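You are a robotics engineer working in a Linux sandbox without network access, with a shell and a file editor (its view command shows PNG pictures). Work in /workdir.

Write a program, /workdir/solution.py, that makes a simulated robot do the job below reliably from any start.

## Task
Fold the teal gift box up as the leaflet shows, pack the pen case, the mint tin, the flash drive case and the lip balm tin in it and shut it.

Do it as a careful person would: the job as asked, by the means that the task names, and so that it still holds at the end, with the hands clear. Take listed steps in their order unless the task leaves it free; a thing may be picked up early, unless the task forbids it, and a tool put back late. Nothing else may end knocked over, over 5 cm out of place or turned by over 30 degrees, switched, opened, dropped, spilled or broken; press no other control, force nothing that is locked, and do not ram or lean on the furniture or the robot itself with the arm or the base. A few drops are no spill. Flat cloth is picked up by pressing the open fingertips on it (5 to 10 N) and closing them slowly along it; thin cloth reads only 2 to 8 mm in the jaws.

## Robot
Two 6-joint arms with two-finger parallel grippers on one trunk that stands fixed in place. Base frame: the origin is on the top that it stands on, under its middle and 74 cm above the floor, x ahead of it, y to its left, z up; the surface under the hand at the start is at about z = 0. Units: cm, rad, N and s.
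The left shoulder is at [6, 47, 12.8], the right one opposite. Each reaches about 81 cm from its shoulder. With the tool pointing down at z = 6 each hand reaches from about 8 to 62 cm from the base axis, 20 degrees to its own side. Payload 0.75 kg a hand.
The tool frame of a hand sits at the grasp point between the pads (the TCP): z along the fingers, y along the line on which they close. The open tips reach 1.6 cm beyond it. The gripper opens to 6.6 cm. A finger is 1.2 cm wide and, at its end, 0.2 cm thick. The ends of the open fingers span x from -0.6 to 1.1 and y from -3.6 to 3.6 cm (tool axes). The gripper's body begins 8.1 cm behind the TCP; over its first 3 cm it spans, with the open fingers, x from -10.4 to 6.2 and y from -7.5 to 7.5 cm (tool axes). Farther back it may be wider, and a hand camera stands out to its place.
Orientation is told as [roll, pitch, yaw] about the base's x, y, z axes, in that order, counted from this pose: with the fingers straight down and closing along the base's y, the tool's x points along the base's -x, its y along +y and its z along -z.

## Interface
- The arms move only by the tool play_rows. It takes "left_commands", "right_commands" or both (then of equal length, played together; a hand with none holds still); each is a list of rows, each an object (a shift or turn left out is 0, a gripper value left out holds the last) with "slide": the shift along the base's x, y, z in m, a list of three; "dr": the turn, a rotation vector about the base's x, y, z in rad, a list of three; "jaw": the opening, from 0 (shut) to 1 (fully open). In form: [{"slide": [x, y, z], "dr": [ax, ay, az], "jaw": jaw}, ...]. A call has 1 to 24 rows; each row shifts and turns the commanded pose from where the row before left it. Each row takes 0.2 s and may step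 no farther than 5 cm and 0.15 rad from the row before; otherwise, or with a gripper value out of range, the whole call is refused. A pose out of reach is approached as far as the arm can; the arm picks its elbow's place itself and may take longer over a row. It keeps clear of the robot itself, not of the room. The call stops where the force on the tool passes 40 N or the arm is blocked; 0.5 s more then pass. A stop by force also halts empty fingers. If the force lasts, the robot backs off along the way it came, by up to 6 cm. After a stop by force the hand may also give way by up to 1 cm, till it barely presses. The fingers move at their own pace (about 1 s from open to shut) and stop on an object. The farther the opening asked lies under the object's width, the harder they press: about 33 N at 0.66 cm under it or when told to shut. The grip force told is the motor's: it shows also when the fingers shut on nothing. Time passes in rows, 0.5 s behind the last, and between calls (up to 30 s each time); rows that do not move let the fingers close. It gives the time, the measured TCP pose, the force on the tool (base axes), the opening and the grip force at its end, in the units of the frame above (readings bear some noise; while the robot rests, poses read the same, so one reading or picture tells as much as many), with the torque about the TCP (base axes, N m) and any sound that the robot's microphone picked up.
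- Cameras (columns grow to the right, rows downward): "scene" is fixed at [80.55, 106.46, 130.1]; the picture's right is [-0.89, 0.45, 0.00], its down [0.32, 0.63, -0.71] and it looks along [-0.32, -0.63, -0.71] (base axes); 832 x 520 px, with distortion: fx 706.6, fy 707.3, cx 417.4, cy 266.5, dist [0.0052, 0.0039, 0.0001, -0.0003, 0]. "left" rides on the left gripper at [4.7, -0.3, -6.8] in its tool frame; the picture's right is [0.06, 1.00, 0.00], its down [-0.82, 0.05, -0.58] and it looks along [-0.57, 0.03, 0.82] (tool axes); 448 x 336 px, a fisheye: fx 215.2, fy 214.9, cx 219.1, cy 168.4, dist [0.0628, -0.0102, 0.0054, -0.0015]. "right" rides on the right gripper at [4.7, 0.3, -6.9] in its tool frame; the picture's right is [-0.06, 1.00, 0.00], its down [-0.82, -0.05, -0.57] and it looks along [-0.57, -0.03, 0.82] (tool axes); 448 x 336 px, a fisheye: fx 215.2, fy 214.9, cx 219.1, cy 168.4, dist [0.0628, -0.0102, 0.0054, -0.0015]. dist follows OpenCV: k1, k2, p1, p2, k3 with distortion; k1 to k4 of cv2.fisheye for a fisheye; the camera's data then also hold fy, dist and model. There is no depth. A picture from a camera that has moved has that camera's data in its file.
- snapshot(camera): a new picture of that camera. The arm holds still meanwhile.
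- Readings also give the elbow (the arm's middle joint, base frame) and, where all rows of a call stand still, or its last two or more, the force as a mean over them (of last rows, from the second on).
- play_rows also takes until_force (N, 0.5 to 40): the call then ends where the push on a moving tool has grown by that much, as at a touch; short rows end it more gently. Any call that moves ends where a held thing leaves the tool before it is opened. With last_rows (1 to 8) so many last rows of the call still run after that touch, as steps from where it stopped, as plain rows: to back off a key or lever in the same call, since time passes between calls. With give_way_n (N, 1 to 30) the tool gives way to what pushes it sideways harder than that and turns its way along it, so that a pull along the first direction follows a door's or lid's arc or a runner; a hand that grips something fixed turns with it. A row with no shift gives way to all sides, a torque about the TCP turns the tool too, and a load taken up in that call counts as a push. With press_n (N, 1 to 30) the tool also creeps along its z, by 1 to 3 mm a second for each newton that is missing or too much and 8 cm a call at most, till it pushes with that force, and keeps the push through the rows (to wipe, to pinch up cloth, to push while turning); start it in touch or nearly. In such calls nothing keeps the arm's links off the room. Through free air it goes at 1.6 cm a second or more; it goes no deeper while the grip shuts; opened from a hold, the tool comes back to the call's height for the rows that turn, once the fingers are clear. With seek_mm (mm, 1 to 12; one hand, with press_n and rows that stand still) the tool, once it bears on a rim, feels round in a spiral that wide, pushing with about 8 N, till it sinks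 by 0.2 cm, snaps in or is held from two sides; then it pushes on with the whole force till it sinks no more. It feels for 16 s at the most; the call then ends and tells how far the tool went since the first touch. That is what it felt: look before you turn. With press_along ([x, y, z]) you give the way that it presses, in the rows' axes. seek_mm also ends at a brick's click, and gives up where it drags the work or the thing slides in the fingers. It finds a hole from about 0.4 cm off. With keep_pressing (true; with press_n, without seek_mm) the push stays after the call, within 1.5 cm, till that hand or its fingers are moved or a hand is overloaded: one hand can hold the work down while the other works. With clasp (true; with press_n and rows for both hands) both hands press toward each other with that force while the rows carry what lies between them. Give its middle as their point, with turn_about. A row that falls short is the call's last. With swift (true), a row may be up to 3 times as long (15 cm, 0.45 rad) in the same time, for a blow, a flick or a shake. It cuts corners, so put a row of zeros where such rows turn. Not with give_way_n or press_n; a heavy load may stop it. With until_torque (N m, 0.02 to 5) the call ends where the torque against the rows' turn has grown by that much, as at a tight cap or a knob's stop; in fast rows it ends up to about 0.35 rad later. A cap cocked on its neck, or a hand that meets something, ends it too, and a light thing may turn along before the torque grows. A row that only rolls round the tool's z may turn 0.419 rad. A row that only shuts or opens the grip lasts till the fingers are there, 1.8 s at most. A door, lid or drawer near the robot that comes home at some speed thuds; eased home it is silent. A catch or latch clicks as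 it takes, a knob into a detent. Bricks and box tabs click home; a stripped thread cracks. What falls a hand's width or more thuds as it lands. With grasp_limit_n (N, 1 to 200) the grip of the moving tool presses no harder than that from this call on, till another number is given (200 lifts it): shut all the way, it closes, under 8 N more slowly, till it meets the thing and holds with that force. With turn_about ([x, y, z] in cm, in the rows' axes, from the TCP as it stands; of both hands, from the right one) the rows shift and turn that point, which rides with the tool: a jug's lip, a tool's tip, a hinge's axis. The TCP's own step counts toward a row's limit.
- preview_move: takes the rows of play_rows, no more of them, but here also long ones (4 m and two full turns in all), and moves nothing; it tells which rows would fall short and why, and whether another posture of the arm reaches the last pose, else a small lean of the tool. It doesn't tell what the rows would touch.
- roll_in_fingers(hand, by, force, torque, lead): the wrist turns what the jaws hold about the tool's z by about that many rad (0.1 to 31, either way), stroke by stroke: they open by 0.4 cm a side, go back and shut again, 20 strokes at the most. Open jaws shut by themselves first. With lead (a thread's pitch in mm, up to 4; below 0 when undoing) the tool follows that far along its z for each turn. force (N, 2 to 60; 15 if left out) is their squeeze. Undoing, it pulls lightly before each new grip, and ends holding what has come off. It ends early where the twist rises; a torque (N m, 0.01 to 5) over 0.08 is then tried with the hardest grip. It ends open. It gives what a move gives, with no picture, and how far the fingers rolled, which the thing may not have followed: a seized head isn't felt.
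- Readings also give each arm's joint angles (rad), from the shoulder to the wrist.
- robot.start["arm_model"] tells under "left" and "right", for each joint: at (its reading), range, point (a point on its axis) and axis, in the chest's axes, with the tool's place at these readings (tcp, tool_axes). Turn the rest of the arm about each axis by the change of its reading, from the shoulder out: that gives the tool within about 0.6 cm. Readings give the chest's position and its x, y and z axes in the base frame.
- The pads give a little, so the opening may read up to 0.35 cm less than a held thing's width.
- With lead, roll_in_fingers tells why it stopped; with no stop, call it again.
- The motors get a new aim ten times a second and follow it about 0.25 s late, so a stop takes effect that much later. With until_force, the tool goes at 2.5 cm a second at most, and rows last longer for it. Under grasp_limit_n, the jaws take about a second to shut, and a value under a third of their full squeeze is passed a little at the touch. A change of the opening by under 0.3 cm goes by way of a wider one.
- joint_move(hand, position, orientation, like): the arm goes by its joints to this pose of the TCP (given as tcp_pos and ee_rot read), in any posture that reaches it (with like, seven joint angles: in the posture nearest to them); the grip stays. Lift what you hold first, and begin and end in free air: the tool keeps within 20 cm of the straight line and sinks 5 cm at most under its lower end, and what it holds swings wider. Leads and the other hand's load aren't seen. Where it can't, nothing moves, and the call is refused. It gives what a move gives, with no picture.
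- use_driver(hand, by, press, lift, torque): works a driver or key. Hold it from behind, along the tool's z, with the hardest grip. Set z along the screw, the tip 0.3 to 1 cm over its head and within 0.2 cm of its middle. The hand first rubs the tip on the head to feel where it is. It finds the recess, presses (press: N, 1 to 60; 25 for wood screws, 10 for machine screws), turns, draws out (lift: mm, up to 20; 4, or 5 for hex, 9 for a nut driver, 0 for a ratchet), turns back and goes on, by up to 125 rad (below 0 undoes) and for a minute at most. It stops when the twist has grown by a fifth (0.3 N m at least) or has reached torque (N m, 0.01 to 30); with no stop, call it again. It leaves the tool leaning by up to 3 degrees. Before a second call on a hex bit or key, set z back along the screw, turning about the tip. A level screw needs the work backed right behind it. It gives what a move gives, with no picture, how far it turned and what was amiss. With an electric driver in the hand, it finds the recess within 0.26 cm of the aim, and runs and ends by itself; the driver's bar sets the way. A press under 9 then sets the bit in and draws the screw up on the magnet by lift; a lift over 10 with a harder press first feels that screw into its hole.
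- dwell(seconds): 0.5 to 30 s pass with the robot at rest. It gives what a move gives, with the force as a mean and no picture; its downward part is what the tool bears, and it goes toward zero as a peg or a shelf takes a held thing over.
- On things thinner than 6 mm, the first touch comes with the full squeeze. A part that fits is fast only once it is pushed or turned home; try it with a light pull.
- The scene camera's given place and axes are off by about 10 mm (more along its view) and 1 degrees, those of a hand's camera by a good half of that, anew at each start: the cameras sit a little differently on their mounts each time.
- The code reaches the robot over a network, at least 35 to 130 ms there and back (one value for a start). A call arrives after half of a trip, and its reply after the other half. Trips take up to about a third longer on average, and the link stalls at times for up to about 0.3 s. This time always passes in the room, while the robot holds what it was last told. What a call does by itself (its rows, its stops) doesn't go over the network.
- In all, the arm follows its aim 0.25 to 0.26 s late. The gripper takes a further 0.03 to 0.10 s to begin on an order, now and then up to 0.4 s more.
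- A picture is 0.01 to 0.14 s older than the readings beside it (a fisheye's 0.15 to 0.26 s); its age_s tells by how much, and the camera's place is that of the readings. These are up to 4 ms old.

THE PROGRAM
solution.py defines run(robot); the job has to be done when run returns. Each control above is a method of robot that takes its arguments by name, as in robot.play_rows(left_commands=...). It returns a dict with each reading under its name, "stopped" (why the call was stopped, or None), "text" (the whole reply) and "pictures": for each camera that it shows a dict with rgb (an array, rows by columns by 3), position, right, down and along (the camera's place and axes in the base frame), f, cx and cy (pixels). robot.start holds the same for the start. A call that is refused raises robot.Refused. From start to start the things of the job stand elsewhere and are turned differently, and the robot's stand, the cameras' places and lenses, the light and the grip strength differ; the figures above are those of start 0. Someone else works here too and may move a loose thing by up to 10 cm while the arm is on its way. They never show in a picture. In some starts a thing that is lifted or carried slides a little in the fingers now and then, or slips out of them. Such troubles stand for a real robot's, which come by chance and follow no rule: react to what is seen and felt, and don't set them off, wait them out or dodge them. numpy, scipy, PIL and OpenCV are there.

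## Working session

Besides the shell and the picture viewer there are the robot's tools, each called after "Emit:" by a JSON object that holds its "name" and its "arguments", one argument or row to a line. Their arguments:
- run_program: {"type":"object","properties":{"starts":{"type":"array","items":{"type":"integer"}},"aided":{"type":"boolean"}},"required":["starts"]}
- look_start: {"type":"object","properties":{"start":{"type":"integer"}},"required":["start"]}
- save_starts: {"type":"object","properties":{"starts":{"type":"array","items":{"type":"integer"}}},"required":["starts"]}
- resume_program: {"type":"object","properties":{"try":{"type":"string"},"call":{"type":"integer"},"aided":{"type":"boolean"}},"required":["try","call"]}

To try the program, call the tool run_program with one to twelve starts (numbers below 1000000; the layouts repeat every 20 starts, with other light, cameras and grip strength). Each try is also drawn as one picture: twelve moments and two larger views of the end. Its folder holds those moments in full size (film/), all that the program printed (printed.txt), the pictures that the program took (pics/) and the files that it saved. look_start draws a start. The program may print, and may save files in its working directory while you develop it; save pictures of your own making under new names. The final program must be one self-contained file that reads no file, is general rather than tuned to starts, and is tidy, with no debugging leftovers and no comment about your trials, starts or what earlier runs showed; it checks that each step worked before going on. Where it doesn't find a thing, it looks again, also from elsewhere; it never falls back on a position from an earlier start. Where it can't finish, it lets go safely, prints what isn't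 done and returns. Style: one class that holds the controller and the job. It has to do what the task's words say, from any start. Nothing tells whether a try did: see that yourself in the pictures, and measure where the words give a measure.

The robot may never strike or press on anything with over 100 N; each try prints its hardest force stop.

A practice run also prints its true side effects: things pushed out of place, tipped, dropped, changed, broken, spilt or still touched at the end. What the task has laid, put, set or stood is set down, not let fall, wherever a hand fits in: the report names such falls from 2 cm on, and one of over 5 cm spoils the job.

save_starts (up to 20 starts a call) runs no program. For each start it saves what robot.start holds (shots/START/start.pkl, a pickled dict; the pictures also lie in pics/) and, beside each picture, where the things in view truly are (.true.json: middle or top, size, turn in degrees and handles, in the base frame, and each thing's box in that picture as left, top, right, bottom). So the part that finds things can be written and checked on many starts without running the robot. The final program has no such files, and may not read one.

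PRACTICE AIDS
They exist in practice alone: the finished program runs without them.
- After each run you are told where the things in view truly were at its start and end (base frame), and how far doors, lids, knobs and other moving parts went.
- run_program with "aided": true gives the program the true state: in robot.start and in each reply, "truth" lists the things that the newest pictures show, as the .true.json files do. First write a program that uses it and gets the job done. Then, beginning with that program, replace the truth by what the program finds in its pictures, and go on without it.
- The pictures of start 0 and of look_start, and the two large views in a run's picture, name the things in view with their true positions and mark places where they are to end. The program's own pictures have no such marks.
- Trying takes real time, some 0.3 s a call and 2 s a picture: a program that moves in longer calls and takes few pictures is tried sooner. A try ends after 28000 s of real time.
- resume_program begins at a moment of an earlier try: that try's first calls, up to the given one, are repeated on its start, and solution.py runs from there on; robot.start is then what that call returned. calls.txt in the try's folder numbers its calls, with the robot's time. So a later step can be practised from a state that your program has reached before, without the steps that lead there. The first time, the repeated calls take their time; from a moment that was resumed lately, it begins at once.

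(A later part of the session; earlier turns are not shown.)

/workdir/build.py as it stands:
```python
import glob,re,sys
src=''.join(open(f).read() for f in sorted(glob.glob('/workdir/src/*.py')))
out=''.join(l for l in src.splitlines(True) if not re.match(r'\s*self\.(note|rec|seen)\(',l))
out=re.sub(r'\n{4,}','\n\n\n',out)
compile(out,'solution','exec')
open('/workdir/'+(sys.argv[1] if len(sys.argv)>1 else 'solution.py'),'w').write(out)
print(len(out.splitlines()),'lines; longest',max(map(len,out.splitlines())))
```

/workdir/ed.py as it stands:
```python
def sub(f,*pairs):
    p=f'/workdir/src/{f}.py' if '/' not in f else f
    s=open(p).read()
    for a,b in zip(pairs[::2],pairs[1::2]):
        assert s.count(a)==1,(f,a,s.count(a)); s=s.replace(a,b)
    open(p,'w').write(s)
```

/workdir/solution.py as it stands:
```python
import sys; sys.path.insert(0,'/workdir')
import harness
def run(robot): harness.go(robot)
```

Emit:
{"name": "run_program", "arguments": {
  "starts": [22,33,25,50],
  "aided": true
}}

```text
start 22: the program ran to its end; ended at 1559 s after 853 calls; force stops 0; side effects: none; picture: runs/079_start22/film.png
truly, at the start (base frame, cm): teal gift box middle [20.0, -17.0, 0.2], turned 90.0 degrees; pen case middle [20.3, 19.2, 1.4], turned -103.0 degrees; teal gift box inside top [19.8, -17.0, 0.3], turned 90.0 degrees; mint tin middle [13.9, 25.0, 1.3], turned -103.0 degrees; flash drive case middle [12.0, 16.6, 1.4], turned -103.0 degrees; lip balm tin middle [5.5, 22.5, 1.4], turned -103.0 degrees; teal gift box right front ear middle [29.7, -5.0, 0.2], turned to -0.0 degrees (shut 90.0, open 0.0); teal gift box inner wall middle [34.8, -17.0, 0.2], turned to 0.0 degrees (shut 90.0, open 0.0); teal gift box wall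 top middle [32.2, -17.0, 0.2], turned to -0.0 degrees (shut 90.0, open 0.0); teal gift box front wall middle [29.5, -17.0, 0.2], turned to -0.0 degrees (shut 90.0, open 0.0); teal gift box right side middle [20.0, -5.0, 0.2], turned to 0.0 degrees (shut 90.0, open 0.0); teal gift box left front ear middle [29.7, -29.0, 0.2], turned to -0.0 degrees (shut 90.0, open 0.0); teal gift box back wall middle [10.4, -17.0, 0.2], turned to -0.0 degrees (shut 90.0, open 0.0); teal gift box left side middle [20.0, -29.0, 0.2], turned to 0.0 degrees (shut 90.0, open 0.0); gift tray middle [12.5, 20.9, 0.6], turned -103.0 degrees; teal gift box left back ear middle [10.5, -29.0, 0.2], turned to 0.0 degrees (shut 90.0, open 0.0)
truly, at the end (base frame, cm): teal gift box inside top [30.0, -14.5, 0.3], turned 87.0 degrees; teal gift box left side middle [29.6, -24.1, 2.5], turned to 91.0 degrees (shut 90.0, open 0.0); teal gift box left lid wing middle [29.2, -23.4, 2.7], turned to 97.4 degrees (shut 90.0, open 0.0); teal gift box lid middle [29.4, -14.4, 4.5], turned to 95.3 degrees (shut 90.0, open 0.0); teal gift box wall top middle [37.0, -14.8, 4.9], turned to 76.4 degrees (shut 90.0, open 0.0); teal gift box inner wall middle [36.6, -14.8, 2.7], turned to 102.4 degrees (shut 90.0, open 0.0); teal gift box lid flap middle [36.2, -14.8, 2.3], turned to 84.4 degrees (shut 90.0, open 0.0); teal gift box front wall middle [37.3, -14.8, 2.5], turned to 89.6 degrees (shut 90.0, open 0.0); teal gift box back wall middle [22.9, -14.1, 2.5], turned to 87.5 degrees (shut 90.0, open 0.0); gift tray middle [12.5, 20.9, 0.6], turned -103.0 degrees; teal gift box right lid wing middle [30.1, -5.5, 2.7], turned to 96.6 degrees (shut 90.0, open 0.0); teal gift box right side middle [30.6,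 -4.8, 2.5], turned to 89.7 degrees (shut 90.0, open 0.0)
truly, parts that move: teal gift box right front ear turns from 90 (shut) to 0 (open) degrees: -0 at the start, -29 to 154.6 on the way, 89.6 at the end; teal gift box inner wall turns from 90 (shut) to 0 (open) degrees: 0 at the start, 0 to 138.6 on the way, 102.4 at the end; teal gift box wall top turns from 90 (shut) to 0 (open) degrees: -0 at the start, -0.5 to 79.5 on the way, 76.4 at the end; teal gift box front wall turns from 90 (shut) to 0 (open) degrees: -0 at the start, -0.2 to 90.7 on the way, 89.6 at the end; teal gift box right side turns from 90 (shut) to 0 (open) degrees: 0 at the start, 0 to 148.8 on the way, 89.7 at the end; teal gift box left front ear turns from 90 (shut) to 0 (open) degrees: -0 at the start, -50.4 to 154.4 on the way, 89.6 at the end; teal gift box back wall turns from 90 (shut) to 0 (open) degrees: -0 at the start, -1 to 90.5 on the way, 87.5 at the end; teal gift box left side turns from 90 (shut) to 0 (open) degrees: 0 at the start, 0 to 154.4 on the way, 91 at the end
The box is folded, packed and shut.

start 33: the program ran to its end; ended at 1484 s after 846 calls; force stops 0; side effects: none; picture: runs/079_start33/film.png
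truly, at the start (base frame, cm): teal gift box middle [25.0, -12.0, 0.2], turned 90.0 degrees; pen case middle [35.9, 22.8, 1.4], turned -118.0 degrees; teal gift box inside top [24.8, -12.0, 0.3], turned 90.0 degrees; mint tin middle [31.3, 30.2, 1.3], turned -118.0 degrees; flash drive case middle [27.3, 22.6, 1.4], turned -118.0 degrees; lip balm tin middle [22.5, 30.0, 1.4], turned -118.0 degrees; teal gift box right side middle [25.0, 0.0, 0.2], turned to 0.0 degrees (shut 90.0, open 0.0); teal gift box right front ear middle [34.7, 0.0, 0.2], turned to -0.0 degrees (shut 90.0, open 0.0); teal gift box right back ear middle [15.5, 0.0, 0.2], turned to 0.0 degrees (shut 90.0, open 0.0); teal gift box front wall middle [34.5, -12.0, 0.2], turned to -0.0 degrees (shut 90.0, open 0.0); teal gift box wall top middle [37.2, -12.0, 0.2], turned to -0.0 degrees (shut 90.0, open 0.0); teal gift box inner wall middle [39.8, -12.0, 0.2], turned to 0.0 degrees (shut 90.0, open 0.0); teal gift box back wall middle [15.4, -12.0, 0.2], turned to -0.0 degrees (shut 90.0, open 0.0); gift tray middle [28.9, 26.6, 0.6], turned -118.0 degrees; teal gift box right lid wing middle [6.2, -1.0, 0.2], turned to 0.0 degrees (shut 90.0, open 0.0); teal gift box left side middle [25.0, -24.0, 0.2], turned to 0.0 degrees (shut 90.0, open 0.0)
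truly, at the end (base frame, cm): teal gift box inside top [30.6, -14.7, 0.3], turned 86.0 degrees; teal gift box left side middle [30.1, -24.3, 2.5], turned to 91.3 degrees (shut 90.0, open 0.0); teal gift box left lid wing middle [29.7, -23.6, 2.7], turned to 97.5 degrees (shut 90.0, open 0.0); gift tray middle [28.9, 26.6, 0.6], turned -118.0 degrees; teal gift box lid middle [30.1, -14.6, 4.5], turned to 95.3 degrees (shut 90.0, open 0.0); teal gift box wall top middle [37.6, -15.1, 4.9], turned to 78.9 degrees (shut 90.0, open 0.0); teal gift box inner wall middle [37.2, -15.1, 2.7], turned to 100.1 degrees (shut 90.0, open 0.0); teal gift box lid flap middle [36.8, -15.1, 2.3], turned to 84.4 degrees (shut 90.0, open 0.0); teal gift box front wall middle [37.9, -15.2, 2.5], turned to 89.5 degrees (shut 90.0, open 0.0); teal gift box back wall middle [23.5, -14.2, 2.5], turned to 87.6 degrees (shut 90.0, open 0.0); teal gift box right lid wing middle [30.9, -5.6, 2.7], turned to 95.4 degrees (shut 90.0, open 0.0); teal gift box right side middle [31.4, -5.0, 2.5], turned to 89.7 degrees (shut 90.0, open 0.0)
truly, parts that move: teal gift box right side turns from 90 (shut) to 0 (open) degrees: 0 at the start, 0 to 149.8 on the way, 89.7 at the end; teal gift box right front ear turns from 90 (shut) to 0 (open) degrees: -0 at the start, -33 to 154.5 on the way, 89.6 at the end; teal gift box right back ear turns from 90 (shut) to 0 (open) degrees: 0 at the start, -33.6 to 154.9 on the way, 89.4 at the end; teal gift box front wall turns from 90 (shut) to 0 (open) degrees: -0 at the start, -0.2 to 90.7 on the way, 89.5 at the end; teal gift box wall top turns from 90 (shut) to 0 (open) degrees: -0 at the start, -0.5 to 81.5 on the way, 78.9 at the end; teal gift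 box inner wall turns from 90 (shut) to 0 (open) degrees: 0 at the start, 0 to 139.3 on the way, 100.1 at the end; teal gift box back wall turns from 90 (shut) to 0 (open) degrees: -0 at the start, -1 to 90.5 on the way, 87.6 at the end; teal gift box right lid wing turns from 90 (shut) to 0 (open) degrees: 0 at the start, 0 to 161.3 on the way, 95.4 at the end
The box is folded, packed and shut.

start 25: the program ran to its end; ended at 1445 s after 846 calls; force stops 0; side effects: none; picture: runs/079_start25/film.png
truly, at the start (base frame, cm): teal gift box middle [20.0, -17.0, 0.2], turned 90.0 degrees; pen case middle [24.7, 28.2, 1.4], turned -25.0 degrees; teal gift box inside top [19.8, -17.0, 0.3], turned 90.0 degrees; mint tin middle [17.7, 23.3, 1.3], turned -25.0 degrees; flash drive case middle [25.4, 19.6, 1.4], turned -25.0 degrees; lip balm tin middle [18.3, 14.5, 1.4], turned -25.0 degrees; teal gift box right front ear middle [29.7, -5.0, 0.2], turned to -0.0 degrees (shut 90.0, open 0.0); teal gift box right side middle [20.0, -5.0, 0.2], turned to 0.0 degrees (shut 90.0, open 0.0); teal gift box front wall middle [29.5, -17.0, 0.2], turned to -0.0 degrees (shut 90.0, open 0.0); teal gift box wall top middle [32.2, -17.0, 0.2], turned to -0.0 degrees (shut 90.0, open 0.0); teal gift box inner wall middle [34.8, -17.0, 0.2], turned to 0.0 degrees (shut 90.0, open 0.0); teal gift box right back ear middle [10.5, -5.0, 0.2], turned to 0.0 degrees (shut 90.0, open 0.0); gift tray middle [21.3, 21.0, 0.6], turned -25.0 degrees; teal gift box back wall middle [10.4, -17.0, 0.2], turned to -0.0 degrees (shut 90.0, open 0.0); teal gift box left front ear middle [29.7, -29.0, 0.2], turned to -0.0 degrees (shut 90.0, open 0.0); teal gift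 box left side middle [20.0, -29.0, 0.2], turned to 0.0 degrees (shut 90.0, open 0.0)
truly, at the end (base frame, cm): teal gift box inside top [30.3, -14.3, 0.3], turned 86.0 degrees; teal gift box left side middle [29.9, -23.9, 2.5], turned to 91.0 degrees (shut 90.0, open 0.0); teal gift box left lid wing middle [29.5, -23.3, 2.7], turned to 97.0 degrees (shut 90.0, open 0.0); gift tray middle [21.3, 21.0, 0.6], turned -25.0 degrees; teal gift box lid middle [29.8, -14.3, 4.5], turned to 95.3 degrees (shut 90.0, open 0.0); teal gift box wall top middle [37.3, -14.8, 4.9], turned to 76.9 degrees (shut 90.0, open 0.0); teal gift box inner wall middle [37.0, -14.8, 2.7], turned to 102.0 degrees (shut 90.0, open 0.0); teal gift box lid flap middle [36.5, -14.7, 2.3], turned to 84.4 degrees (shut 90.0, open 0.0); teal gift box front wall middle [37.7, -14.8, 2.5], turned to 89.6 degrees (shut 90.0, open 0.0); teal gift box back wall middle [23.3, -13.9, 2.5], turned to 87.5 degrees (shut 90.0, open 0.0); teal gift box right lid wing middle [30.6, -5.3, 2.7], turned to 95.5 degrees (shut 90.0, open 0.0); teal gift box right side middle [31.1, -4.7, 2.5], turned to 89.7 degrees (shut 90.0, open 0.0)
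truly, parts that move: teal gift box right front ear turns from 90 (shut) to 0 (open) degrees: -0 at the start, -31.8 to 156.3 on the way, 89.6 at the end; teal gift box right side turns from 90 (shut) to 0 (open) degrees: 0 at the start, 0 to 149.5 on the way, 89.7 at the end; teal gift box front wall turns from 90 (shut) to 0 (open) degrees: -0 at the start, -0.4 to 90.7 on the way, 89.6 at the end; teal gift box wall top turns from 90 (shut) to 0 (open) degrees: -0 at the start, -0.5 to 79.5 on the way, 76.9 at the end; teal gift box inner wall turns from 90 (shut) to 0 (open) degrees: 0 at the start, 0 to 137.1 on the way, 102 at the end; teal gift box right back ear turns from 90 (shut) to 0 (open) degrees: 0 at the start, -32.4 to 155.4 on the way, 89.7 at the end; teal gift box back wall turns from 90 (shut) to 0 (open) degrees: -0 at the start, -0.6 to 90.5 on the way, 87.5 at the end; teal gift box left front ear turns from 90 (shut) to 0 (open) degrees: -0 at the start, -51.5 to 154 on the way, 89.6 at the end
The box is folded, packed and shut.

start 50: the program ran to its end; ended at 1545 s after 893 calls; force stops 0; side effects: none; picture: runs/079_start50/film.png
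truly, at the start (base frame, cm): teal gift box middle [30.0, -17.0, 0.2], turned 90.0 degrees; pen case middle [26.4, 20.5, 1.4], turned 82.0 degrees; teal gift box inside top [29.8, -17.0, 0.3], turned 90.0 degrees; mint tin middle [33.2, 15.2, 1.3], turned 82.0 degrees; flash drive case middle [34.5, 23.7, 1.4], turned 82.0 degrees; lip balm tin middle [41.5, 18.3, 1.4], turned 82.0 degrees; gift tray middle [34.3, 19.3, 0.6], turned 82.0 degrees; teal gift box right side middle [30.0, -5.0, 0.2], turned to 0.0 degrees (shut 90.0, open 0.0); teal gift box right front ear middle [39.7, -5.0, 0.2], turned to -0.0 degrees (shut 90.0, open 0.0); teal gift box front wall middle [39.5, -17.0, 0.2], turned to -0.0 degrees (shut 90.0, open 0.0); teal gift box wall top middle [42.2, -17.0, 0.2], turned to -0.0 degrees (shut 90.0, open 0.0); teal gift box inner wall middle [44.8, -17.0, 0.2], turned to 0.0 degrees (shut 90.0, open 0.0); teal gift box right back ear middle [20.5, -5.0, 0.2], turned to 0.0 degrees (shut 90.0, open 0.0); teal gift box back wall middle [20.4, -17.0, 0.2], turned to -0.0 degrees (shut 90.0, open 0.0); teal gift box left side middle [30.0, -29.0, 0.2], turned to 0.0 degrees (shut 90.0, open 0.0); teal gift box left front ear middle [39.7, -29.0, 0.2], turned to -0.0 degrees (shut 90.0, open 0.0)
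truly, at the end (base frame, cm): teal gift box middle [31.2, -14.6, 0.2], turned 85.0 degrees; teal gift box inside top [31.1, -14.5, 0.3], turned 85.0 degrees; teal gift box left side middle [30.4, -24.2, 2.5], turned to 90.6 degrees (shut 90.0, open 0.0); teal gift box left lid wing middle [30.0, -23.5, 2.7], turned to 97.1 degrees (shut 90.0, open 0.0); gift tray middle [34.3, 19.3, 0.6], turned 82.0 degrees; teal gift box lid middle [30.5, -14.5, 4.5], turned to 95.3 degrees (shut 90.0, open 0.0); teal gift box wall top middle [38.1, -15.1, 5.0], turned to 74.7 degrees (shut 90.0, open 0.0); teal gift box inner wall middle [37.7, -15.1, 2.7], turned to 104.2 degrees (shut 90.0, open 0.0); teal gift box lid flap middle [37.2, -15.1, 2.3], turned to 84.5 degrees (shut 90.0, open 0.0); teal gift box front wall middle [38.4, -15.2, 2.5], turned to 89.6 degrees (shut 90.0, open 0.0); teal gift box back wall middle [24.0, -14.0, 2.5], turned to 87.5 degrees (shut 90.0, open 0.0); teal gift box right lid wing middle [31.5, -5.6, 2.8], turned to 96.7 degrees (shut 90.0, open 0.0); teal gift box right side middle [32.1, -4.9, 2.5], turned to 89.7 degrees (shut 90.0, open 0.0)
truly, parts that move: teal gift box right side turns from 90 (shut) to 0 (open) degrees: 0 at the start, 0 to 148.5 on the way, 89.7 at the end; teal gift box right front ear turns from 90 (shut) to 0 (open) degrees: -0 at the start, -28.2 to 155 on the way, 89.6 at the end; teal gift box front wall turns from 90 (shut) to 0 (open) degrees: -0 at the start, -0.2 to 90.7 on the way, 89.6 at the end; teal gift box wall top turns from 90 (shut) to 0 (open) degrees: -0 at the start, -0.3 to 80.4 on the way, 74.7 at the end; teal gift box inner wall turns from 90 (shut) to 0 (open) degrees: 0 at the start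, 0 to 137 on the way, 104.2 at the end; teal gift box right back ear turns from 90 (shut) to 0 (open) degrees: 0 at the start, -28.7 to 153.8 on the way, 89.4 at the end; teal gift box back wall turns from 90 (shut) to 0 (open) degrees: -0 at the start, -0.6 to 90.5 on the way, 87.5 at the end; teal gift box left side turns from 90 (shut) to 0 (open) degrees: 0 at the start, 0 to 155 on the way, 90.6 at the end
Trying to pack the pen case: a finger came down on the pen case.
The box is folded, packed and shut.
```

```bash
cd /workdir && ./Q 4; for r in 079_start22 079_start50; do awk '/===== shut/{p=1} p' runs/$r/log.txt | cut -c1-200 | grep -v "^[0-9]* [0-9]* \[" | tail -28; done; grep -B14 -A3 TROUBLE runs/079_start50/log.txt | cut -c1-170; python3 - <<'E'
import cv2,glob,numpy as np
im=cv2.imread(sorted(glob.glob('/workdir/runs/078_start25/p005s.png'))[0]); a=im[60:350,75:340]
im=cv2.imread(sorted(glob.glob('/workdir/runs/079_start33/p005s.png'))[0]); b=im[30:320,0:330]
cv2.imwrite('/workdir/v/m.png',cv2.resize(np.hstack([a,b]),None,fx=3,fy=3,interpolation=cv2.INTER_CUBIC))
E
```

```text
## runs/079_start22: find_blank@0/0 sides@15/19 ears_far@80/177 ears_near@161/334 front@226/465 roll@291/598 wing_near@360/717 wing_far@415/825 flap@496/972 raise_lid@559/1096 bring@584/1145 pen@602/1175 mint@649/1240 flash@696/1313 lip@745/1388 shut@789/1440 end@852/1558 
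356   TXT ['heard: click, click']
853 final {'fe+': 90, 'inner': 102, 'top': 76, 'front': 90, 's+': 90, 'fe-': 90, 'back': 88, 's-': 91, 'be-': 90, 'w-': 97, 'be+': 90, 'lid': 95, 'w+': 97, 'flap': 84}
## runs/079_start25: find_blank@0/0 sides@15/18 ears_far@86/183 ears_near@167/334 front@232/462 roll@298/590 wing_near@368/706 wing_far@433/824 flap@500/943 raise_lid@564/1063 bring@589/1108 pen@607/1138 mint@652/1192 flash@696/1239 lip@739/1284 shut@783/1332 end@845/1444 
363   TXT ['heard: click, click']
846 final {'fe+': 90, 's+': 90, 'front': 90, 'top': 77, 'inner': 102, 'be+': 90, 'back': 88, 'fe-': 90, 's-': 91, 'be-': 90, 'w-': 97, 'w+': 96, 'lid': 95, 'flap': 84}
## runs/079_start33: find_blank@0/0 sides@15/19 ears_far@84/179 ears_near@165/333 front@230/466 roll@297/599 wing_near@369/726 wing_far@431/834 flap@496/950 raise_lid@542/1046 bring@585/1121 pen@603/1152 mint@650/1207 flash@697/1266 lip@740/1318 shut@783/1368 end@845/1484 
366   TXT ['heard: click, click']
846 final {'s+': 90, 'fe+': 90, 'be+': 89, 'front': 90, 'top': 79, 'inner': 100, 'back': 88, 'w+': 95, 's-': 91, 'fe-': 90, 'be-': 90, 'w-': 98, 'lid': 95, 'flap': 84}
## runs/079_start50: find_blank@0/0 sides@15/19 ears_far@84/177 ears_near@165/333 front@230/466 roll@296/600 wing_near@345/685 wing_far@427/820 flap@524/990 raise_lid@579/1094 bring@604/1142 pen@622/1172 mint@694/1264 flash@739/1320 lip@784/1373 shut@829/1426 end@892/1545 
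340   TXT ['heard: click, click']
636 TROUBLE a finger came down on the pen case
893 final {'s+': 90, 'fe+': 90, 'front': 90, 'top': 75, 'inner': 104, 'be+': 89, 'back': 88, 's-': 91, 'fe-': 90, 'w+': 97, 'be-': 89, 'w-': 97, 'lid': 95, 'flap': 84}
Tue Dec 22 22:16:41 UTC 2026
811 stop_behind  top=77 box[29.5, -14.7, 0.2, 88.0, 0]
814 look l  0.83/133 d [-0.36 -0.16 -0.  ] lid=53~2(51) ['s-']
815 stop_behind  be-=90
817 shut  lid=60
818 shut  lid=62 flap=68 box[30.0, -14.7, 0.2, 87.0, 0]
819 shut  back=89 lid=68 flap=76 box[29.7, -14.7, 0.1, 88.0, 0]
820 shut  back=87 lid=71 flap=91
821 shut  back=85 be+=89 lid=72 flap=102
822 shut  lid=76 flap=108
823 shut  back=86 lid=79 flap=112
824   TXT ['stopped in row 2 (right hand): the held thing left the tool; the commanded pose is now the measured one']
824 go on 1 {'left': array([-1.7,  3.2, -0.5]), 'right': array([-5.5, -5.6,  0.5])}
825 play r e[-0.2  0.  -0.7] F[10  5  2] lid=84 w+=97 flap=105 box[29.3, -14.6, 0.2, 88.0, 0]
825 shut r e[-0.2  0.  -0.7] F[10  5  2] 
826 shut r e[-0.2 -0.  -0.8] F[6 6 1] back=87 lid=86 flap=91
827 shut r e[-0.3 -0.  -0.7] F[6 7 2] lid=89 flap=90 box[29.8, -14.5, 0.2, 87.0, 0]
828 shut r e[-0.3  0.  -0.7] F[5 7 1] back=88 be+=91 lid=92 flap=87 box[30.1, -14.5, 0.2, 87.0, 0]
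829 shut r e[-0.3 -0.  -0.5] F[3 5 4] s+=90 lid=94 flap=86
830 attempt r e[-0.3 -0.  -0.5] F[-1  0 16] 
831 shut l e[ 0.1  0.1 -0.6] F[ 1 -9 -1] 
832 wait 
833 shut r e[-0.2  0.1 -0.8] F[-1 -1 -3] be+=90 lid=95 flap=84
834 wait 
835 locate l e[-0.1  0.1 -0.5] F[ 0  1 -5] 
842 look r  0.97/752 d [-0.68 -0.41 -0.02] back=87~2(88) lid=93~2(95) 
846 look l  0.92/370 d [ 0.18  0.32 -0.07] back=88~2(88) 
852 ===== end 1558.8
853 final {'fe+': 90, 'inner': 102, 'top': 76, 'front': 90, 's+': 90, 'fe-': 90, 'back': 88, 's-': 91, 'be-': 90, 'w-': 97, 'be+': 90, 'lid': 95, 'w+': 97, 'flap': 84}
848 stop_behind  box[30.7, -14.6, 0.2, 87.0, 0]
851 stop_behind  lid=52 box[30.8, -14.6, 0.2, 86.0, 0]
854 look l  0.80/107 d [-0.11 -0.36  0.08] lid=53~3(52) ['s-']
855 stop_behind  be-=90
857 shut  lid=60
858 shut  lid=61 box[31.2, -14.6, 0.2, 86.0, 0]
859 shut  back=89 lid=63 flap=86
860 shut  back=85 lid=69 flap=96
861 shut  lid=71 flap=108
862 shut r e[-0.4  0.2 -0.2] F[-7 -8  0] lid=75 flap=117
863 shut r e[-0.4  0.2 -0.1] F[-9 -9  0] back=86 lid=77 flap=118
864   TXT ['stopped in row 2 (right hand): the held thing left the tool; the commanded pose is now the measured one']
864 go on 1 {'left': array([-1.2,  2.1, -0.1]), 'right': array([-6.5, -5.8,  1.2])}
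865 play r e[-0.4  0.1 -0.9] F[11  7  1] w+=97 lid=84 flap=114 box[30.8, -14.6, 0.2, 86.0, 0]
865 shut r e[-0.4  0.1 -0.9] F[11  7  1] 
866 shut r e[-0.3  0.1 -0.9] F[8 9 0] back=87 lid=87 flap=100 box[30.9, -14.6, 0.2, 85.0, 0]
867 shut r e[-0.4  0.1 -0.9] F[5 8 2] lid=91 flap=90
868 shut r e[-0.5  0.1 -0.9] F[4 7 1] s+=90 lid=94 flap=85 box[31.2, -14.6, 0.2, 85.0, 0]
869 shut r e[-0.4  0.1 -0.4] F[3 6 6] be+=91 back=89
870 attempt r e[-0.4  0.1 -0.4] F[-3 -3 16] lid=94 flap=87
872 wait 
873 shut r e[-0.2 -0.  -0.8] F[-1  0 -4] be+=89 back=88 lid=95 flap=84
874 wait 
875 locate l e[-0.1  0.2 -0.5] F[ 0  0 -5] 
882 look r  0.96/718 d [0.8  0.27 0.02] back=86~2(88) lid=94~2(95) 
886 look l  0.93/354 d [ 0.08  0.19 -0.1 ] back=88~2(88) 
892 ===== end 1545.0
893 final {'s+': 90, 'fe+': 90, 'front': 90, 'top': 75, 'inner': 104, 'be+': 89, 'back': 88, 's-': 91, 'fe-': 90, 'w+': 97, 'be-': 89, 'w-': 97, 'lid': 95, 'flap': 84}
604 ===== bring 1142.7
605 slide l e[-0.1  0.1 -0.5] F[-1  0 -4] 
608 slide  back=40
610 look r  0.98/178 d [ 0.15 -0.43  0.08]  
611 choose 0.7 (0, np.float64(-15.0))
614 look r  0.86/202 d [-0.2   0.09  0.1 ]  ['front', 'top', 'inner']
616 clasp side- [-0.  -0.2 -0.2] [0. 1. 4.] 0.19 
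617 <lambda>  box[30.1, -8.1, 0.3, 90.0, 0]
619 let_go  back=39
622 look r  0.99/185 d [ 0.   -0.08  0.02]  
622 ===== pen 1172.6
627 see pen  0.73 [-3.5 28.2 -7.9] err [-0.3  0.3 -0.1] off 
628 choose 1.0 (np.float64(262.1), 24, -90)
632 see pen  0.89 [-3.8 28.2 -8.5] err [-0.6  0.3 -0.7] off 
636 TROUBLE a finger came down on the pen case
650 look r  0.93/559 d [0.37 0.1  0.05]  
652 look l  0.95/444 d [-0.38  0.37  0.07] back=39~2(39) 
657 see pen  0.68 [-1.7 26.5 -9.2] err [-0.3  0.3  1.6] off 
```

View /workdir/v/m.png

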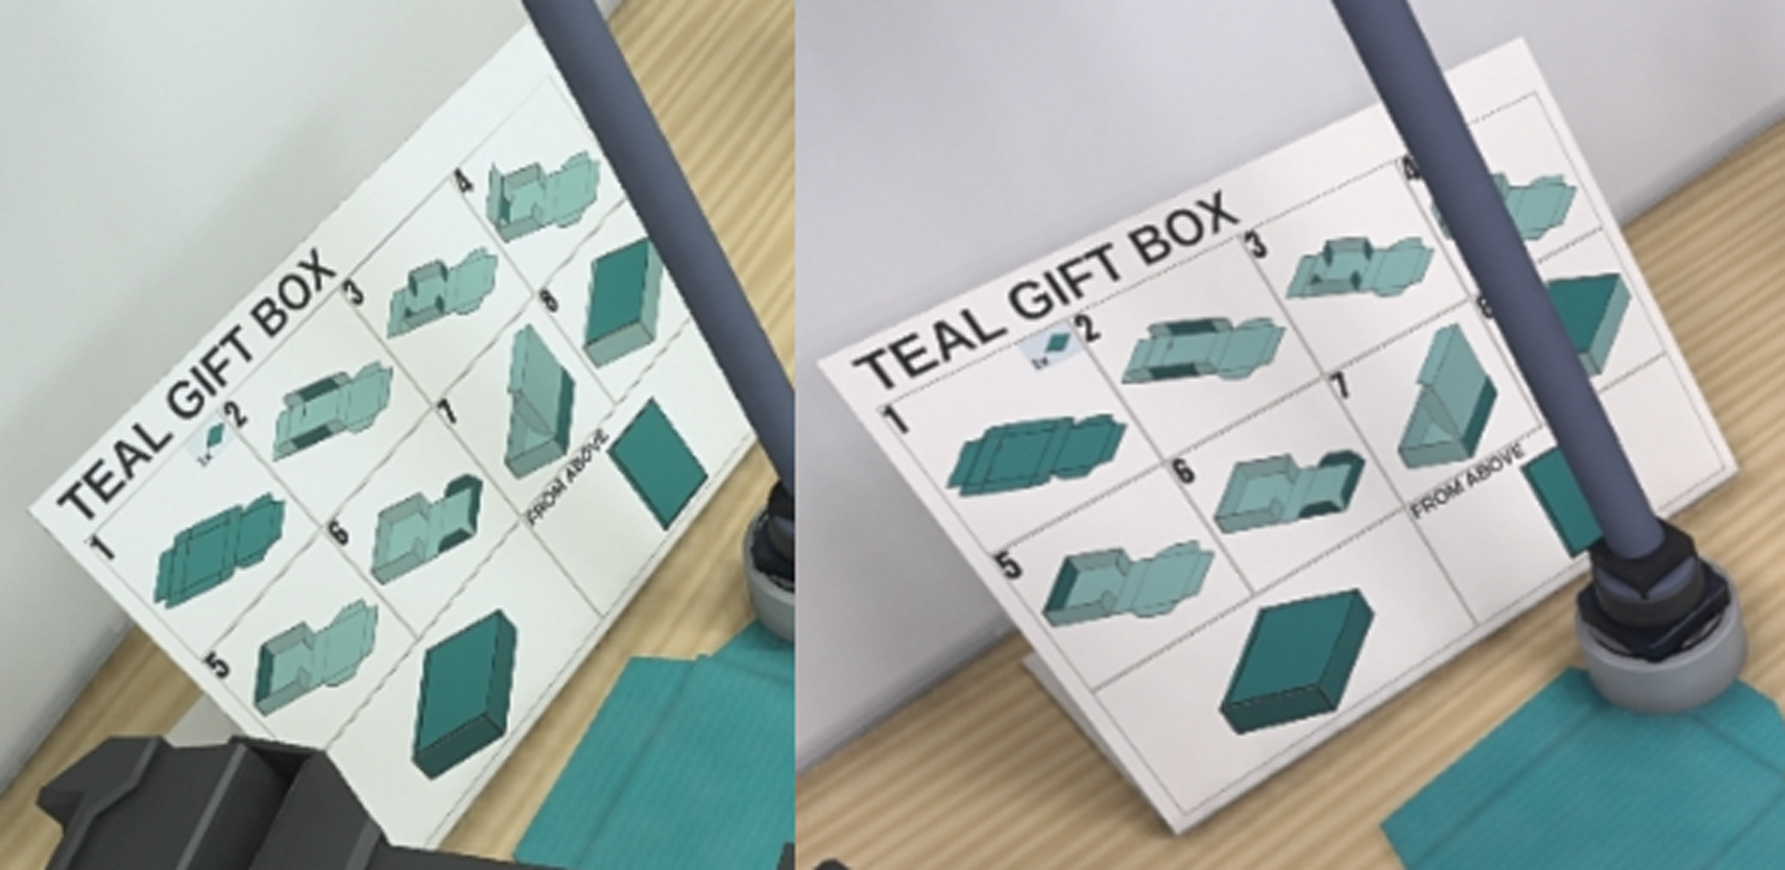

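```bash
cd /workdir && python3 - <<'E'
from ed import sub
sub('b_ctl','arm.q - 0.9 * SAG','arm.q - 0.7 * SAG')
E
cp -r src old/src_080; python3 build.py && python3 -m pyflakes solution.py; grep -n "note\|rec(\|seen(" solution.py
```

```text
1628 lines; longest 133
python3.13: No module named pyflakes
```

Emit:
{"name": "run_program", "arguments": {
  "starts": [61,69]
}}

```text
start 61: the program ran to its end; ended at 1661 s after 985 calls; force stops 0; side effects: none; picture: runs/080_start61/film.png
truly, at the start (base frame, cm): teal gift box middle [30.0, -17.0, 0.2], turned 90.0 degrees; pen case middle [13.5, 29.6, 1.4], turned 51.0 degrees; teal gift box inside top [29.8, -17.0, 0.3], turned 90.0 degrees; mint tin middle [16.6, 21.5, 1.3], turned 51.0 degrees; flash drive case middle [22.0, 28.3, 1.4], turned 51.0 degrees; lip balm tin middle [25.3, 20.1, 1.4], turned 51.0 degrees; teal gift box right side middle [30.0, -5.0, 0.2], turned to 0.0 degrees (shut 90.0, open 0.0); teal gift box right back ear middle [20.5, -5.0, 0.2], turned to 0.0 degrees (shut 90.0, open 0.0); teal gift box right front ear middle [39.7, -5.0, 0.2], turned to -0.0 degrees (shut 90.0, open 0.0); teal gift box back wall middle [20.4, -17.0, 0.2], turned to -0.0 degrees (shut 90.0, open 0.0); teal gift box right lid wing middle [11.2, -6.0, 0.2], turned to 0.0 degrees (shut 90.0, open 0.0); teal gift box front wall middle [39.5, -17.0, 0.2], turned to -0.0 degrees (shut 90.0, open 0.0); teal gift box wall top middle [42.2, -17.0, 0.2], turned to -0.0 degrees (shut 90.0, open 0.0); teal gift box inner wall middle [44.8, -17.0, 0.2], turned to 0.0 degrees (shut 90.0, open 0.0); teal gift box lid middle [11.4, -17.0, 0.2], turned to 0.0 degrees (shut 90.0, open 0.0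); gift tray middle [19.7, 24.6, 0.6], turned 51.0 degrees
truly, at the end (base frame, cm): teal gift box inside top [30.2, -14.6, 0.3], turned 85.0 degrees; teal gift box left side middle [29.6, -24.2, 2.5], turned to 91.5 degrees (shut 90.0, open 0.0); teal gift box left lid wing middle [29.1, -23.6, 2.7], turned to 95.8 degrees (shut 90.0, open 0.0); gift tray middle [19.7, 24.6, 0.6], turned 51.0 degrees; teal gift box lid middle [29.7, -14.6, 4.5], turned to 95.3 degrees (shut 90.0, open 0.0); teal gift box wall top middle [37.2, -15.2, 4.9], turned to 76.2 degrees (shut 90.0, open 0.0); teal gift box inner wall middle [36.9, -15.2, 2.7], turned to 103.1 degrees (shut 90.0, open 0.0); teal gift box lid flap middle [36.4, -15.2, 2.3], turned to 83.8 degrees (shut 90.0, open 0.0); teal gift box front wall middle [37.5, -15.3, 2.5], turned to 89.6 degrees (shut 90.0, open 0.0); teal gift box back wall middle [23.2, -14.0, 2.5], turned to 87.5 degrees (shut 90.0, open 0.0); teal gift box right lid wing middle [30.7, -5.7, 2.8], turned to 97.5 degrees (shut 90.0, open 0.0); teal gift box right side middle [31.2, -5.0, 2.5], turned to 89.7 degrees (shut 90.0, open 0.0)
truly, parts that move: teal gift box right side turns from 90 (shut) to 0 (open) degrees: 0 at the start, 0 to 148.8 on the way, 89.7 at the end; teal gift box right back ear turns from 90 (shut) to 0 (open) degrees: 0 at the start, -29.8 to 154.8 on the way, 89.4 at the end; teal gift box right front ear turns from 90 (shut) to 0 (open) degrees: -0 at the start, -29.3 to 157.3 on the way, 89.8 at the end; teal gift box back wall turns from 90 (shut) to 0 (open) degrees: -0 at the start, -1 to 90.5 on the way, 87.5 at the end; teal gift box right lid wing turns from 90 (shut) to 0 (open) degrees: 0 at the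 start, 0 to 165.3 on the way, 97.5 at the end; teal gift box front wall turns from 90 (shut) to 0 (open) degrees: -0 at the start, -0.2 to 90.7 on the way, 89.6 at the end; teal gift box wall top turns from 90 (shut) to 0 (open) degrees: -0 at the start, -0.5 to 79.4 on the way, 76.2 at the end; teal gift box inner wall turns from 90 (shut) to 0 (open) degrees: 0 at the start, 0 to 135.2 on the way, 103.1 at the end
Trying to pack the lip balm tin: the lip balm tin slipped from the fingers.
Trying to pack the lip balm tin: the fingers missed the lip balm tin.
The box is folded, packed and shut.

start 69: the program ran to its end; ended at 1569 s after 913 calls; force stops 0; side effects: none; picture: runs/080_start69/film.png
truly, at the start (base frame, cm): teal gift box middle [20.0, -17.0, 0.2], turned 90.0 degrees; pen case middle [12.1, 31.6, 1.4], turned 13.0 degrees; teal gift box inside top [19.8, -17.0, 0.3], turned 90.0 degrees; mint tin middle [9.6, 23.3, 1.3], turned 13.0 degrees; flash drive case middle [18.0, 25.2, 1.4], turned 13.0 degrees; lip balm tin middle [15.4, 16.8, 1.4], turned 13.0 degrees; teal gift box right front ear middle [29.7, -5.0, 0.2], turned to -0.0 degrees (shut 90.0, open 0.0); teal gift box right side middle [20.0, -5.0, 0.2], turned to 0.0 degrees (shut 90.0, open 0.0); teal gift box front wall middle [29.5, -17.0, 0.2], turned to -0.0 degrees (shut 90.0, open 0.0); teal gift box wall top middle [32.2, -17.0, 0.2], turned to -0.0 degrees (shut 90.0, open 0.0); teal gift box inner wall middle [34.8, -17.0, 0.2], turned to 0.0 degrees (shut 90.0, open 0.0); teal gift box right back ear middle [10.5, -5.0, 0.2], turned to 0.0 degrees (shut 90.0, open 0.0); teal gift box back wall middle [10.4, -17.0, 0.2], turned to -0.0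 degrees (shut 90.0, open 0.0); gift tray middle [13.9, 23.8, 0.6], turned 13.0 degrees; teal gift box right lid wing middle [1.2, -6.0, 0.2], turned to 0.0 degrees (shut 90.0, open 0.0); teal gift box left front ear middle [29.7, -29.0, 0.2], turned to -0.0 degrees (shut 90.0, open 0.0)
truly, at the end (base frame, cm): teal gift box inside top [30.8, -14.5, 0.3], turned 88.0 degrees; teal gift box left side middle [30.6, -24.1, 2.5], turned to 90.3 degrees (shut 90.0, open 0.0); teal gift box left lid wing middle [30.2, -23.5, 2.7], turned to 97.6 degrees (shut 90.0, open 0.0); gift tray middle [13.9, 23.8, 0.6], turned 13.0 degrees; teal gift box lid middle [30.2, -14.5, 4.5], turned to 95.3 degrees (shut 90.0, open 0.0); teal gift box wall top middle [37.8, -14.7, 4.9], turned to 76.9 degrees (shut 90.0, open 0.0); teal gift box inner wall middle [37.4, -14.7, 2.7], turned to 102.0 degrees (shut 90.0, open 0.0); teal gift box back wall middle [23.7, -14.3, 2.5], turned to 87.5 degrees (shut 90.0, open 0.0); teal gift box lid flap middle [36.9, -14.7, 2.3], turned to 84.4 degrees (shut 90.0, open 0.0); teal gift box front wall middle [38.1, -14.7, 2.5], turned to 89.6 degrees (shut 90.0, open 0.0); teal gift box right lid wing middle [30.7, -5.5, 2.7], turned to 95.9 degrees (shut 90.0, open 0.0); teal gift box right side middle [31.2, -4.9, 2.5], turned to 89.7 degrees (shut 90.0, open 0.0)
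truly, parts that move: teal gift box right front ear turns from 90 (shut) to 0 (open) degrees: -0 at the start, -42.2 to 155.2 on the way, 89.6 at the end; teal gift box right side turns from 90 (shut) to 0 (open) degrees: 0 at the start, 0 to 152.1 on the way, 89.7 at the end; teal gift box front wall turns from 90 (shut) to 0 (open) degrees: -0 at the start, -0.3 to 90.7 on the way, 89.6 at the end; teal gift box wall top turns from 90 (shut) to 0 (open) degrees: -0 at the start, -0.2 to 79.4 on the way, 76.9 at the end; teal gift box inner wall turns from 90 (shut) to 0 (open) degrees: 0 at the start, 0 to 139.6 on the way, 102 at the end; teal gift box right back ear turns from 90 (shut) to 0 (open) degrees: 0 at the start, -42.7 to 155.3 on the way, 89.4 at the end; teal gift box back wall turns from 90 (shut) to 0 (open) degrees: -0 at the start, -0.6 to 90.5 on the way, 87.5 at the end; teal gift box right lid wing turns from 90 (shut) to 0 (open) degrees: 0 at the start, 0 to 162.2 on the way, 95.9 at the end
Trying to pack the pen case: the left hand cannot reach its work.
Trying to pack the pen case: a move ended early (out of reach).
The box is folded, packed and shut.
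```

```bash
cd /workdir && ls runs/080_start61 runs/080_start61/film; ls runs/080_start61/pics | grep png | tail -32 | tr '\n' ' '; echo; ls runs/080_start69/pics | grep png | tail -45 | tr '\n' ' '
```

```text
runs/080_start61:
calls.txt
film
film.png
pics
printed.txt
solution.py

runs/080_start61/film:
00_0s.png
01_41s.png
02_99s.png
03_182s.png
04_287s.png
05_402s.png
06_622s.png
07_818s.png
08_1009s.png
09_1242s.png
10_1424s.png
11_1661s.png
696_left.png 720_left.png 735_left.png 740_left.png 745_left.png 766_left.png 782_left.png 787_left.png 792_left.png 812_left.png 827_left.png 833_left.png 837_left.png 859_left.png 871_scene.png 874_right.png 876_left.png 881_left.png 884_left.png 887_left.png 891_left.png 924_scene.png 927_right.png 929_left.png 934_left.png 937_left.png 940_left.png 944_left.png 967_left.png 981_left.png 986_left.png 992_left.png 
605_right.png 616_left.png 623_right.png 627_right.png 636_right.png 641_left.png 644_left.png 657_scene.png 660_right.png 662_left.png 667_left.png 670_left.png 674_left.png 700_scene.png 703_right.png 705_left.png 710_left.png 713_left.png 717_left.png 720_left.png 724_left.png 727_left.png 730_left.png 734_left.png 757_left.png 769_left.png 774_left.png 779_left.png 802_left.png 817_left.png 822_left.png 827_left.png 849_left.png 863_left.png 868_left.png 872_left.png 893_left.png 908_left.png 913_left.png 920_left.png 934_left.png 959_scene.png 962_right.png 964_left.png 966_left.png 
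```

View /workdir/runs/080_start61/film.png

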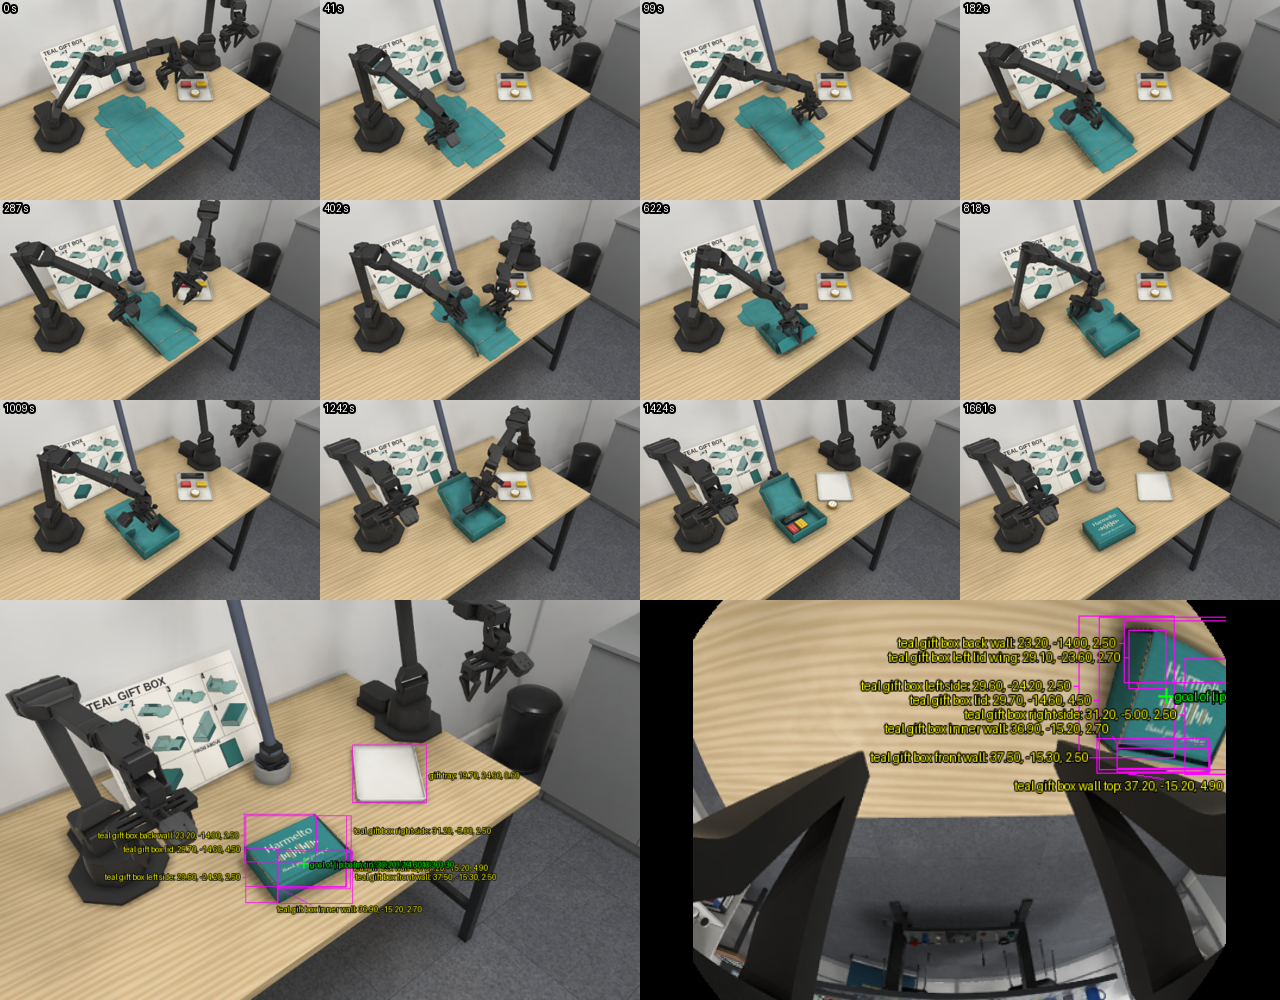

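```bash
cd /workdir && cat > v/mp.py <<'E'
import sys,glob,cv2,numpy as np
ims=[]
run=sys.argv[2]
for a in sys.argv[3:]:
    im=cv2.imread(glob.glob(f'/workdir/runs/{run}*/pics/{int(a):03d}_*.png')[0])
    im=cv2.resize(im,(int(im.shape[1]*336/im.shape[0]),336))[:,:448] if im.shape[1]>448 else im
    cv2.putText(im,a,(5,18),0,.55,(0,255,255),2); ims.append(im)
n=int(sys.argv[1])
while len(ims)%n: ims.append(ims[0]*0)
cv2.imwrite('/workdir/v/m.png',np.vstack([np.hstack(ims[i:i+n]) for i in range(0,len(ims),n)]))
E
python3 v/mp.py 4 080_start61 837 859 881 887 891 940 944 967; awk '$1>=775 && $1<=815' runs/080_start61/calls.txt | tr '\n' ';'; for r in 079_start22 079_start25 079_start33 079_start50; do awk '/===== lip/{p=1} /===== shut/{p=0} p' runs/$r/log.txt | cut -c1-150; done
```

```text
775 1379.1 s snapshot;776 1379.6 s preview_move;777 1385.1 s play_rows;778 1386.2 s dwell;779 1386.3 s snapshot;780 1387.4 s play_rows;781 1388.4 s play_rows;782 1389.2 s play_rows;783 1390.0 s play_rows;784 1390.9 s play_rows;785 1391.7 s play_rows;786 1392.5 s play_rows;787 1393.3 s play_rows;788 1394.1 s play_rows;789 1395.0 s play_rows;790 1395.8 s play_rows;791 1396.6 s play_rows;792 1397.4 s play_rows;793 1398.3 s play_rows;794 1399.1 s play_rows;795 1400.8 s play_rows;796 1402.6 s play_rows;797 1406.3 s play_rows;798 1407.3 s play_rows;799 1409.1 s play_rows;800 1410.2 s dwell;801 1410.3 s snapshot;802 1411.8 s play_rows;803 1413.3 s play_rows;804 1415.3 s play_rows;805 1416.1 s play_rows;806 1418.6 s joint_move;807 1419.4 s play_rows;808 1420.6 s joint_move;809 1421.5 s play_rows;810 1422.3 s joint_move;811 1423.1 s play_rows;812 1423.9 s joint_move;813 1424.0 s snapshot;814 1428.9 s play_rows;815 1430.0 s dwell;745 ===== lip 1388.1
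750 see lip  0.42 [-25.1  29.7   0. ] err [  0.1   0.1 -78.1] off 
751 choose 1.0 (np.float64(0.0), 24, -90)
754 see lip  0.66 [-24.8  29.5   0. ] err [  0.4  -0.1 -78.1] off 
767 feel l e[-0.1 -0.2  0.3] F[ 3  3 16] 
769 grip 0.86 0.55 [-0.2  0.  -0.1] [ 0. -0.  0.] 4.85 
774 look l  0.87/120 d [ 0.08  0.03 -0.02]  
774 see lip  0.62 [1.6 5.5 0. ] err [ 0.6  0.2 11.8] off [-0.   0.4]
775 put l e[-0.  -0.4  0.3] F[ 1 -2  2] 
776 feel l e[-0.  -0.4  0.4] F[ 2 -2  3] 
783 feel l e[-0.  -0.4  0.5] F[ 2 -1  6] 
783 put 0.11 [-0.  -0.4  0.5] [ 2. -1.  6.] 4.85 
785 set_down  back=38 box[29.5, -7.7, 0.2, 88.0, 0]
789 look l  1.00/170 d [-0.24 -0.05 -0.01]  
789 see lip  0.66 [1.3 4.8 0. ] err [ 0.7  0.2 11.1] off [-0.1 -0.4]
739 ===== lip 1284.9
744 see lip  0.35 [-12.7  21.5   0. ] err [-0.3 -0.4 24. ] off 
745 choose 1.0 (np.float64(0.0), 24, -90)
748 see lip  0.53 [-12.7  21.7   0. ] err [-0.3 -0.3 24. ] off 
762 feel l e[ 0.1 -0.   0.4] F[ 2  1 12] 
764 grip 0.76 0.62 [ 0.  0. -0.] [ 1. -1. -0.] 4.84 
769 look l  0.94/141 d [ 0.04  0.11 -0.05]  
769 see lip  0.69 [1.3 5.3 0. ] err [ -0.1  -0.1 -66.1] off [-0.   0.1]
777 put 0.03 [ 0.  -0.   0.2] [0. 0. 5.] 4.84 
779 set_down  box[30.7, -7.4, 0.2, 87.0, 0]
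783 look l  1.00/174 d [-0.44 -0.19 -0.  ]  
783 see lip  0.62 [1.2 5.1 0. ] err [ -0.   -0.2 -65.4] off [-0.2 -0.1]
740 ===== lip 1318.7
745 see lip  0.43 [-9.5 37.4  0. ] err [  0.2   0.1 -64.5] off 
746 choose 1.0 (np.float64(0.0), 24, -90)
749 see lip  0.7 [-9.5 37.3  0. ] err [  0.2  -0.  -64.5] off 
762 feel l e[ 0.  -0.1  0.2] F[ 0  2 16] 
764 grip 0.83 0.62 [ 0.1 -0.1 -0. ] [ 2. -1. -0.] 4.83 
769 look l  0.92/134 d [ 0.02  0.02 -0.04]  
769 see lip  0.62 [1.5 5.1 0. ] err [ 0.1 -0.2 25.5] off [-0. -0.]
777 put 0.1 [-0.  -0.2  0.3] [-1.  0.  5.] 4.83 
779 set_down  box[30.7, -7.5, 0.2, 86.0, 0]
783 look l  1.00/176 d [-0.37 -0.09  0.  ]  
783 see lip  0.68 [1.2 5.2 0. ] err [ 0.1 -0.1 24.3] off [-0.2 -0. ]
784 ===== lip 1373.8
789 see lip  0.46 [10.4 26.5  0. ] err [ -0.2   0.2 -83. ] off 
790 choose 1.0 (np.float64(0.0), 24, -90)
793 see lip  0.67 [10.  26.6  0. ] err [ -0.6   0.3 -83. ] off 
809 grip 0.65 0.53 [-0.   0.1 -0.1] [-2.  1. -0.] 4.87 
814 look l  0.88/114 d [-0.01 -0.01  0.01]  
814 see lip  0.6 [1.2 5.4 0. ] err [-0.6  0.2  6.9] off [-0.   0.2]
820 feel  box[30.9, -8.0, 0.2, 88.0, 0]
823 feel l e[ 0.1 -0.1  0.4] F[-2  2  5] 
823 put 0.0 [ 0.1 -0.1  0.4] [-2.  2.  5.] 4.87 
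825 set_down  box[31.2, -7.7, 0.2, 87.0, 0]
829 look l  1.00/162 d [-0.48 -0.24 -0.  ]  
829 see lip  0.68 [1.2 5.1 0. ] err [-0.4  0.3  6.3] off [-0.2 -0.1]
```

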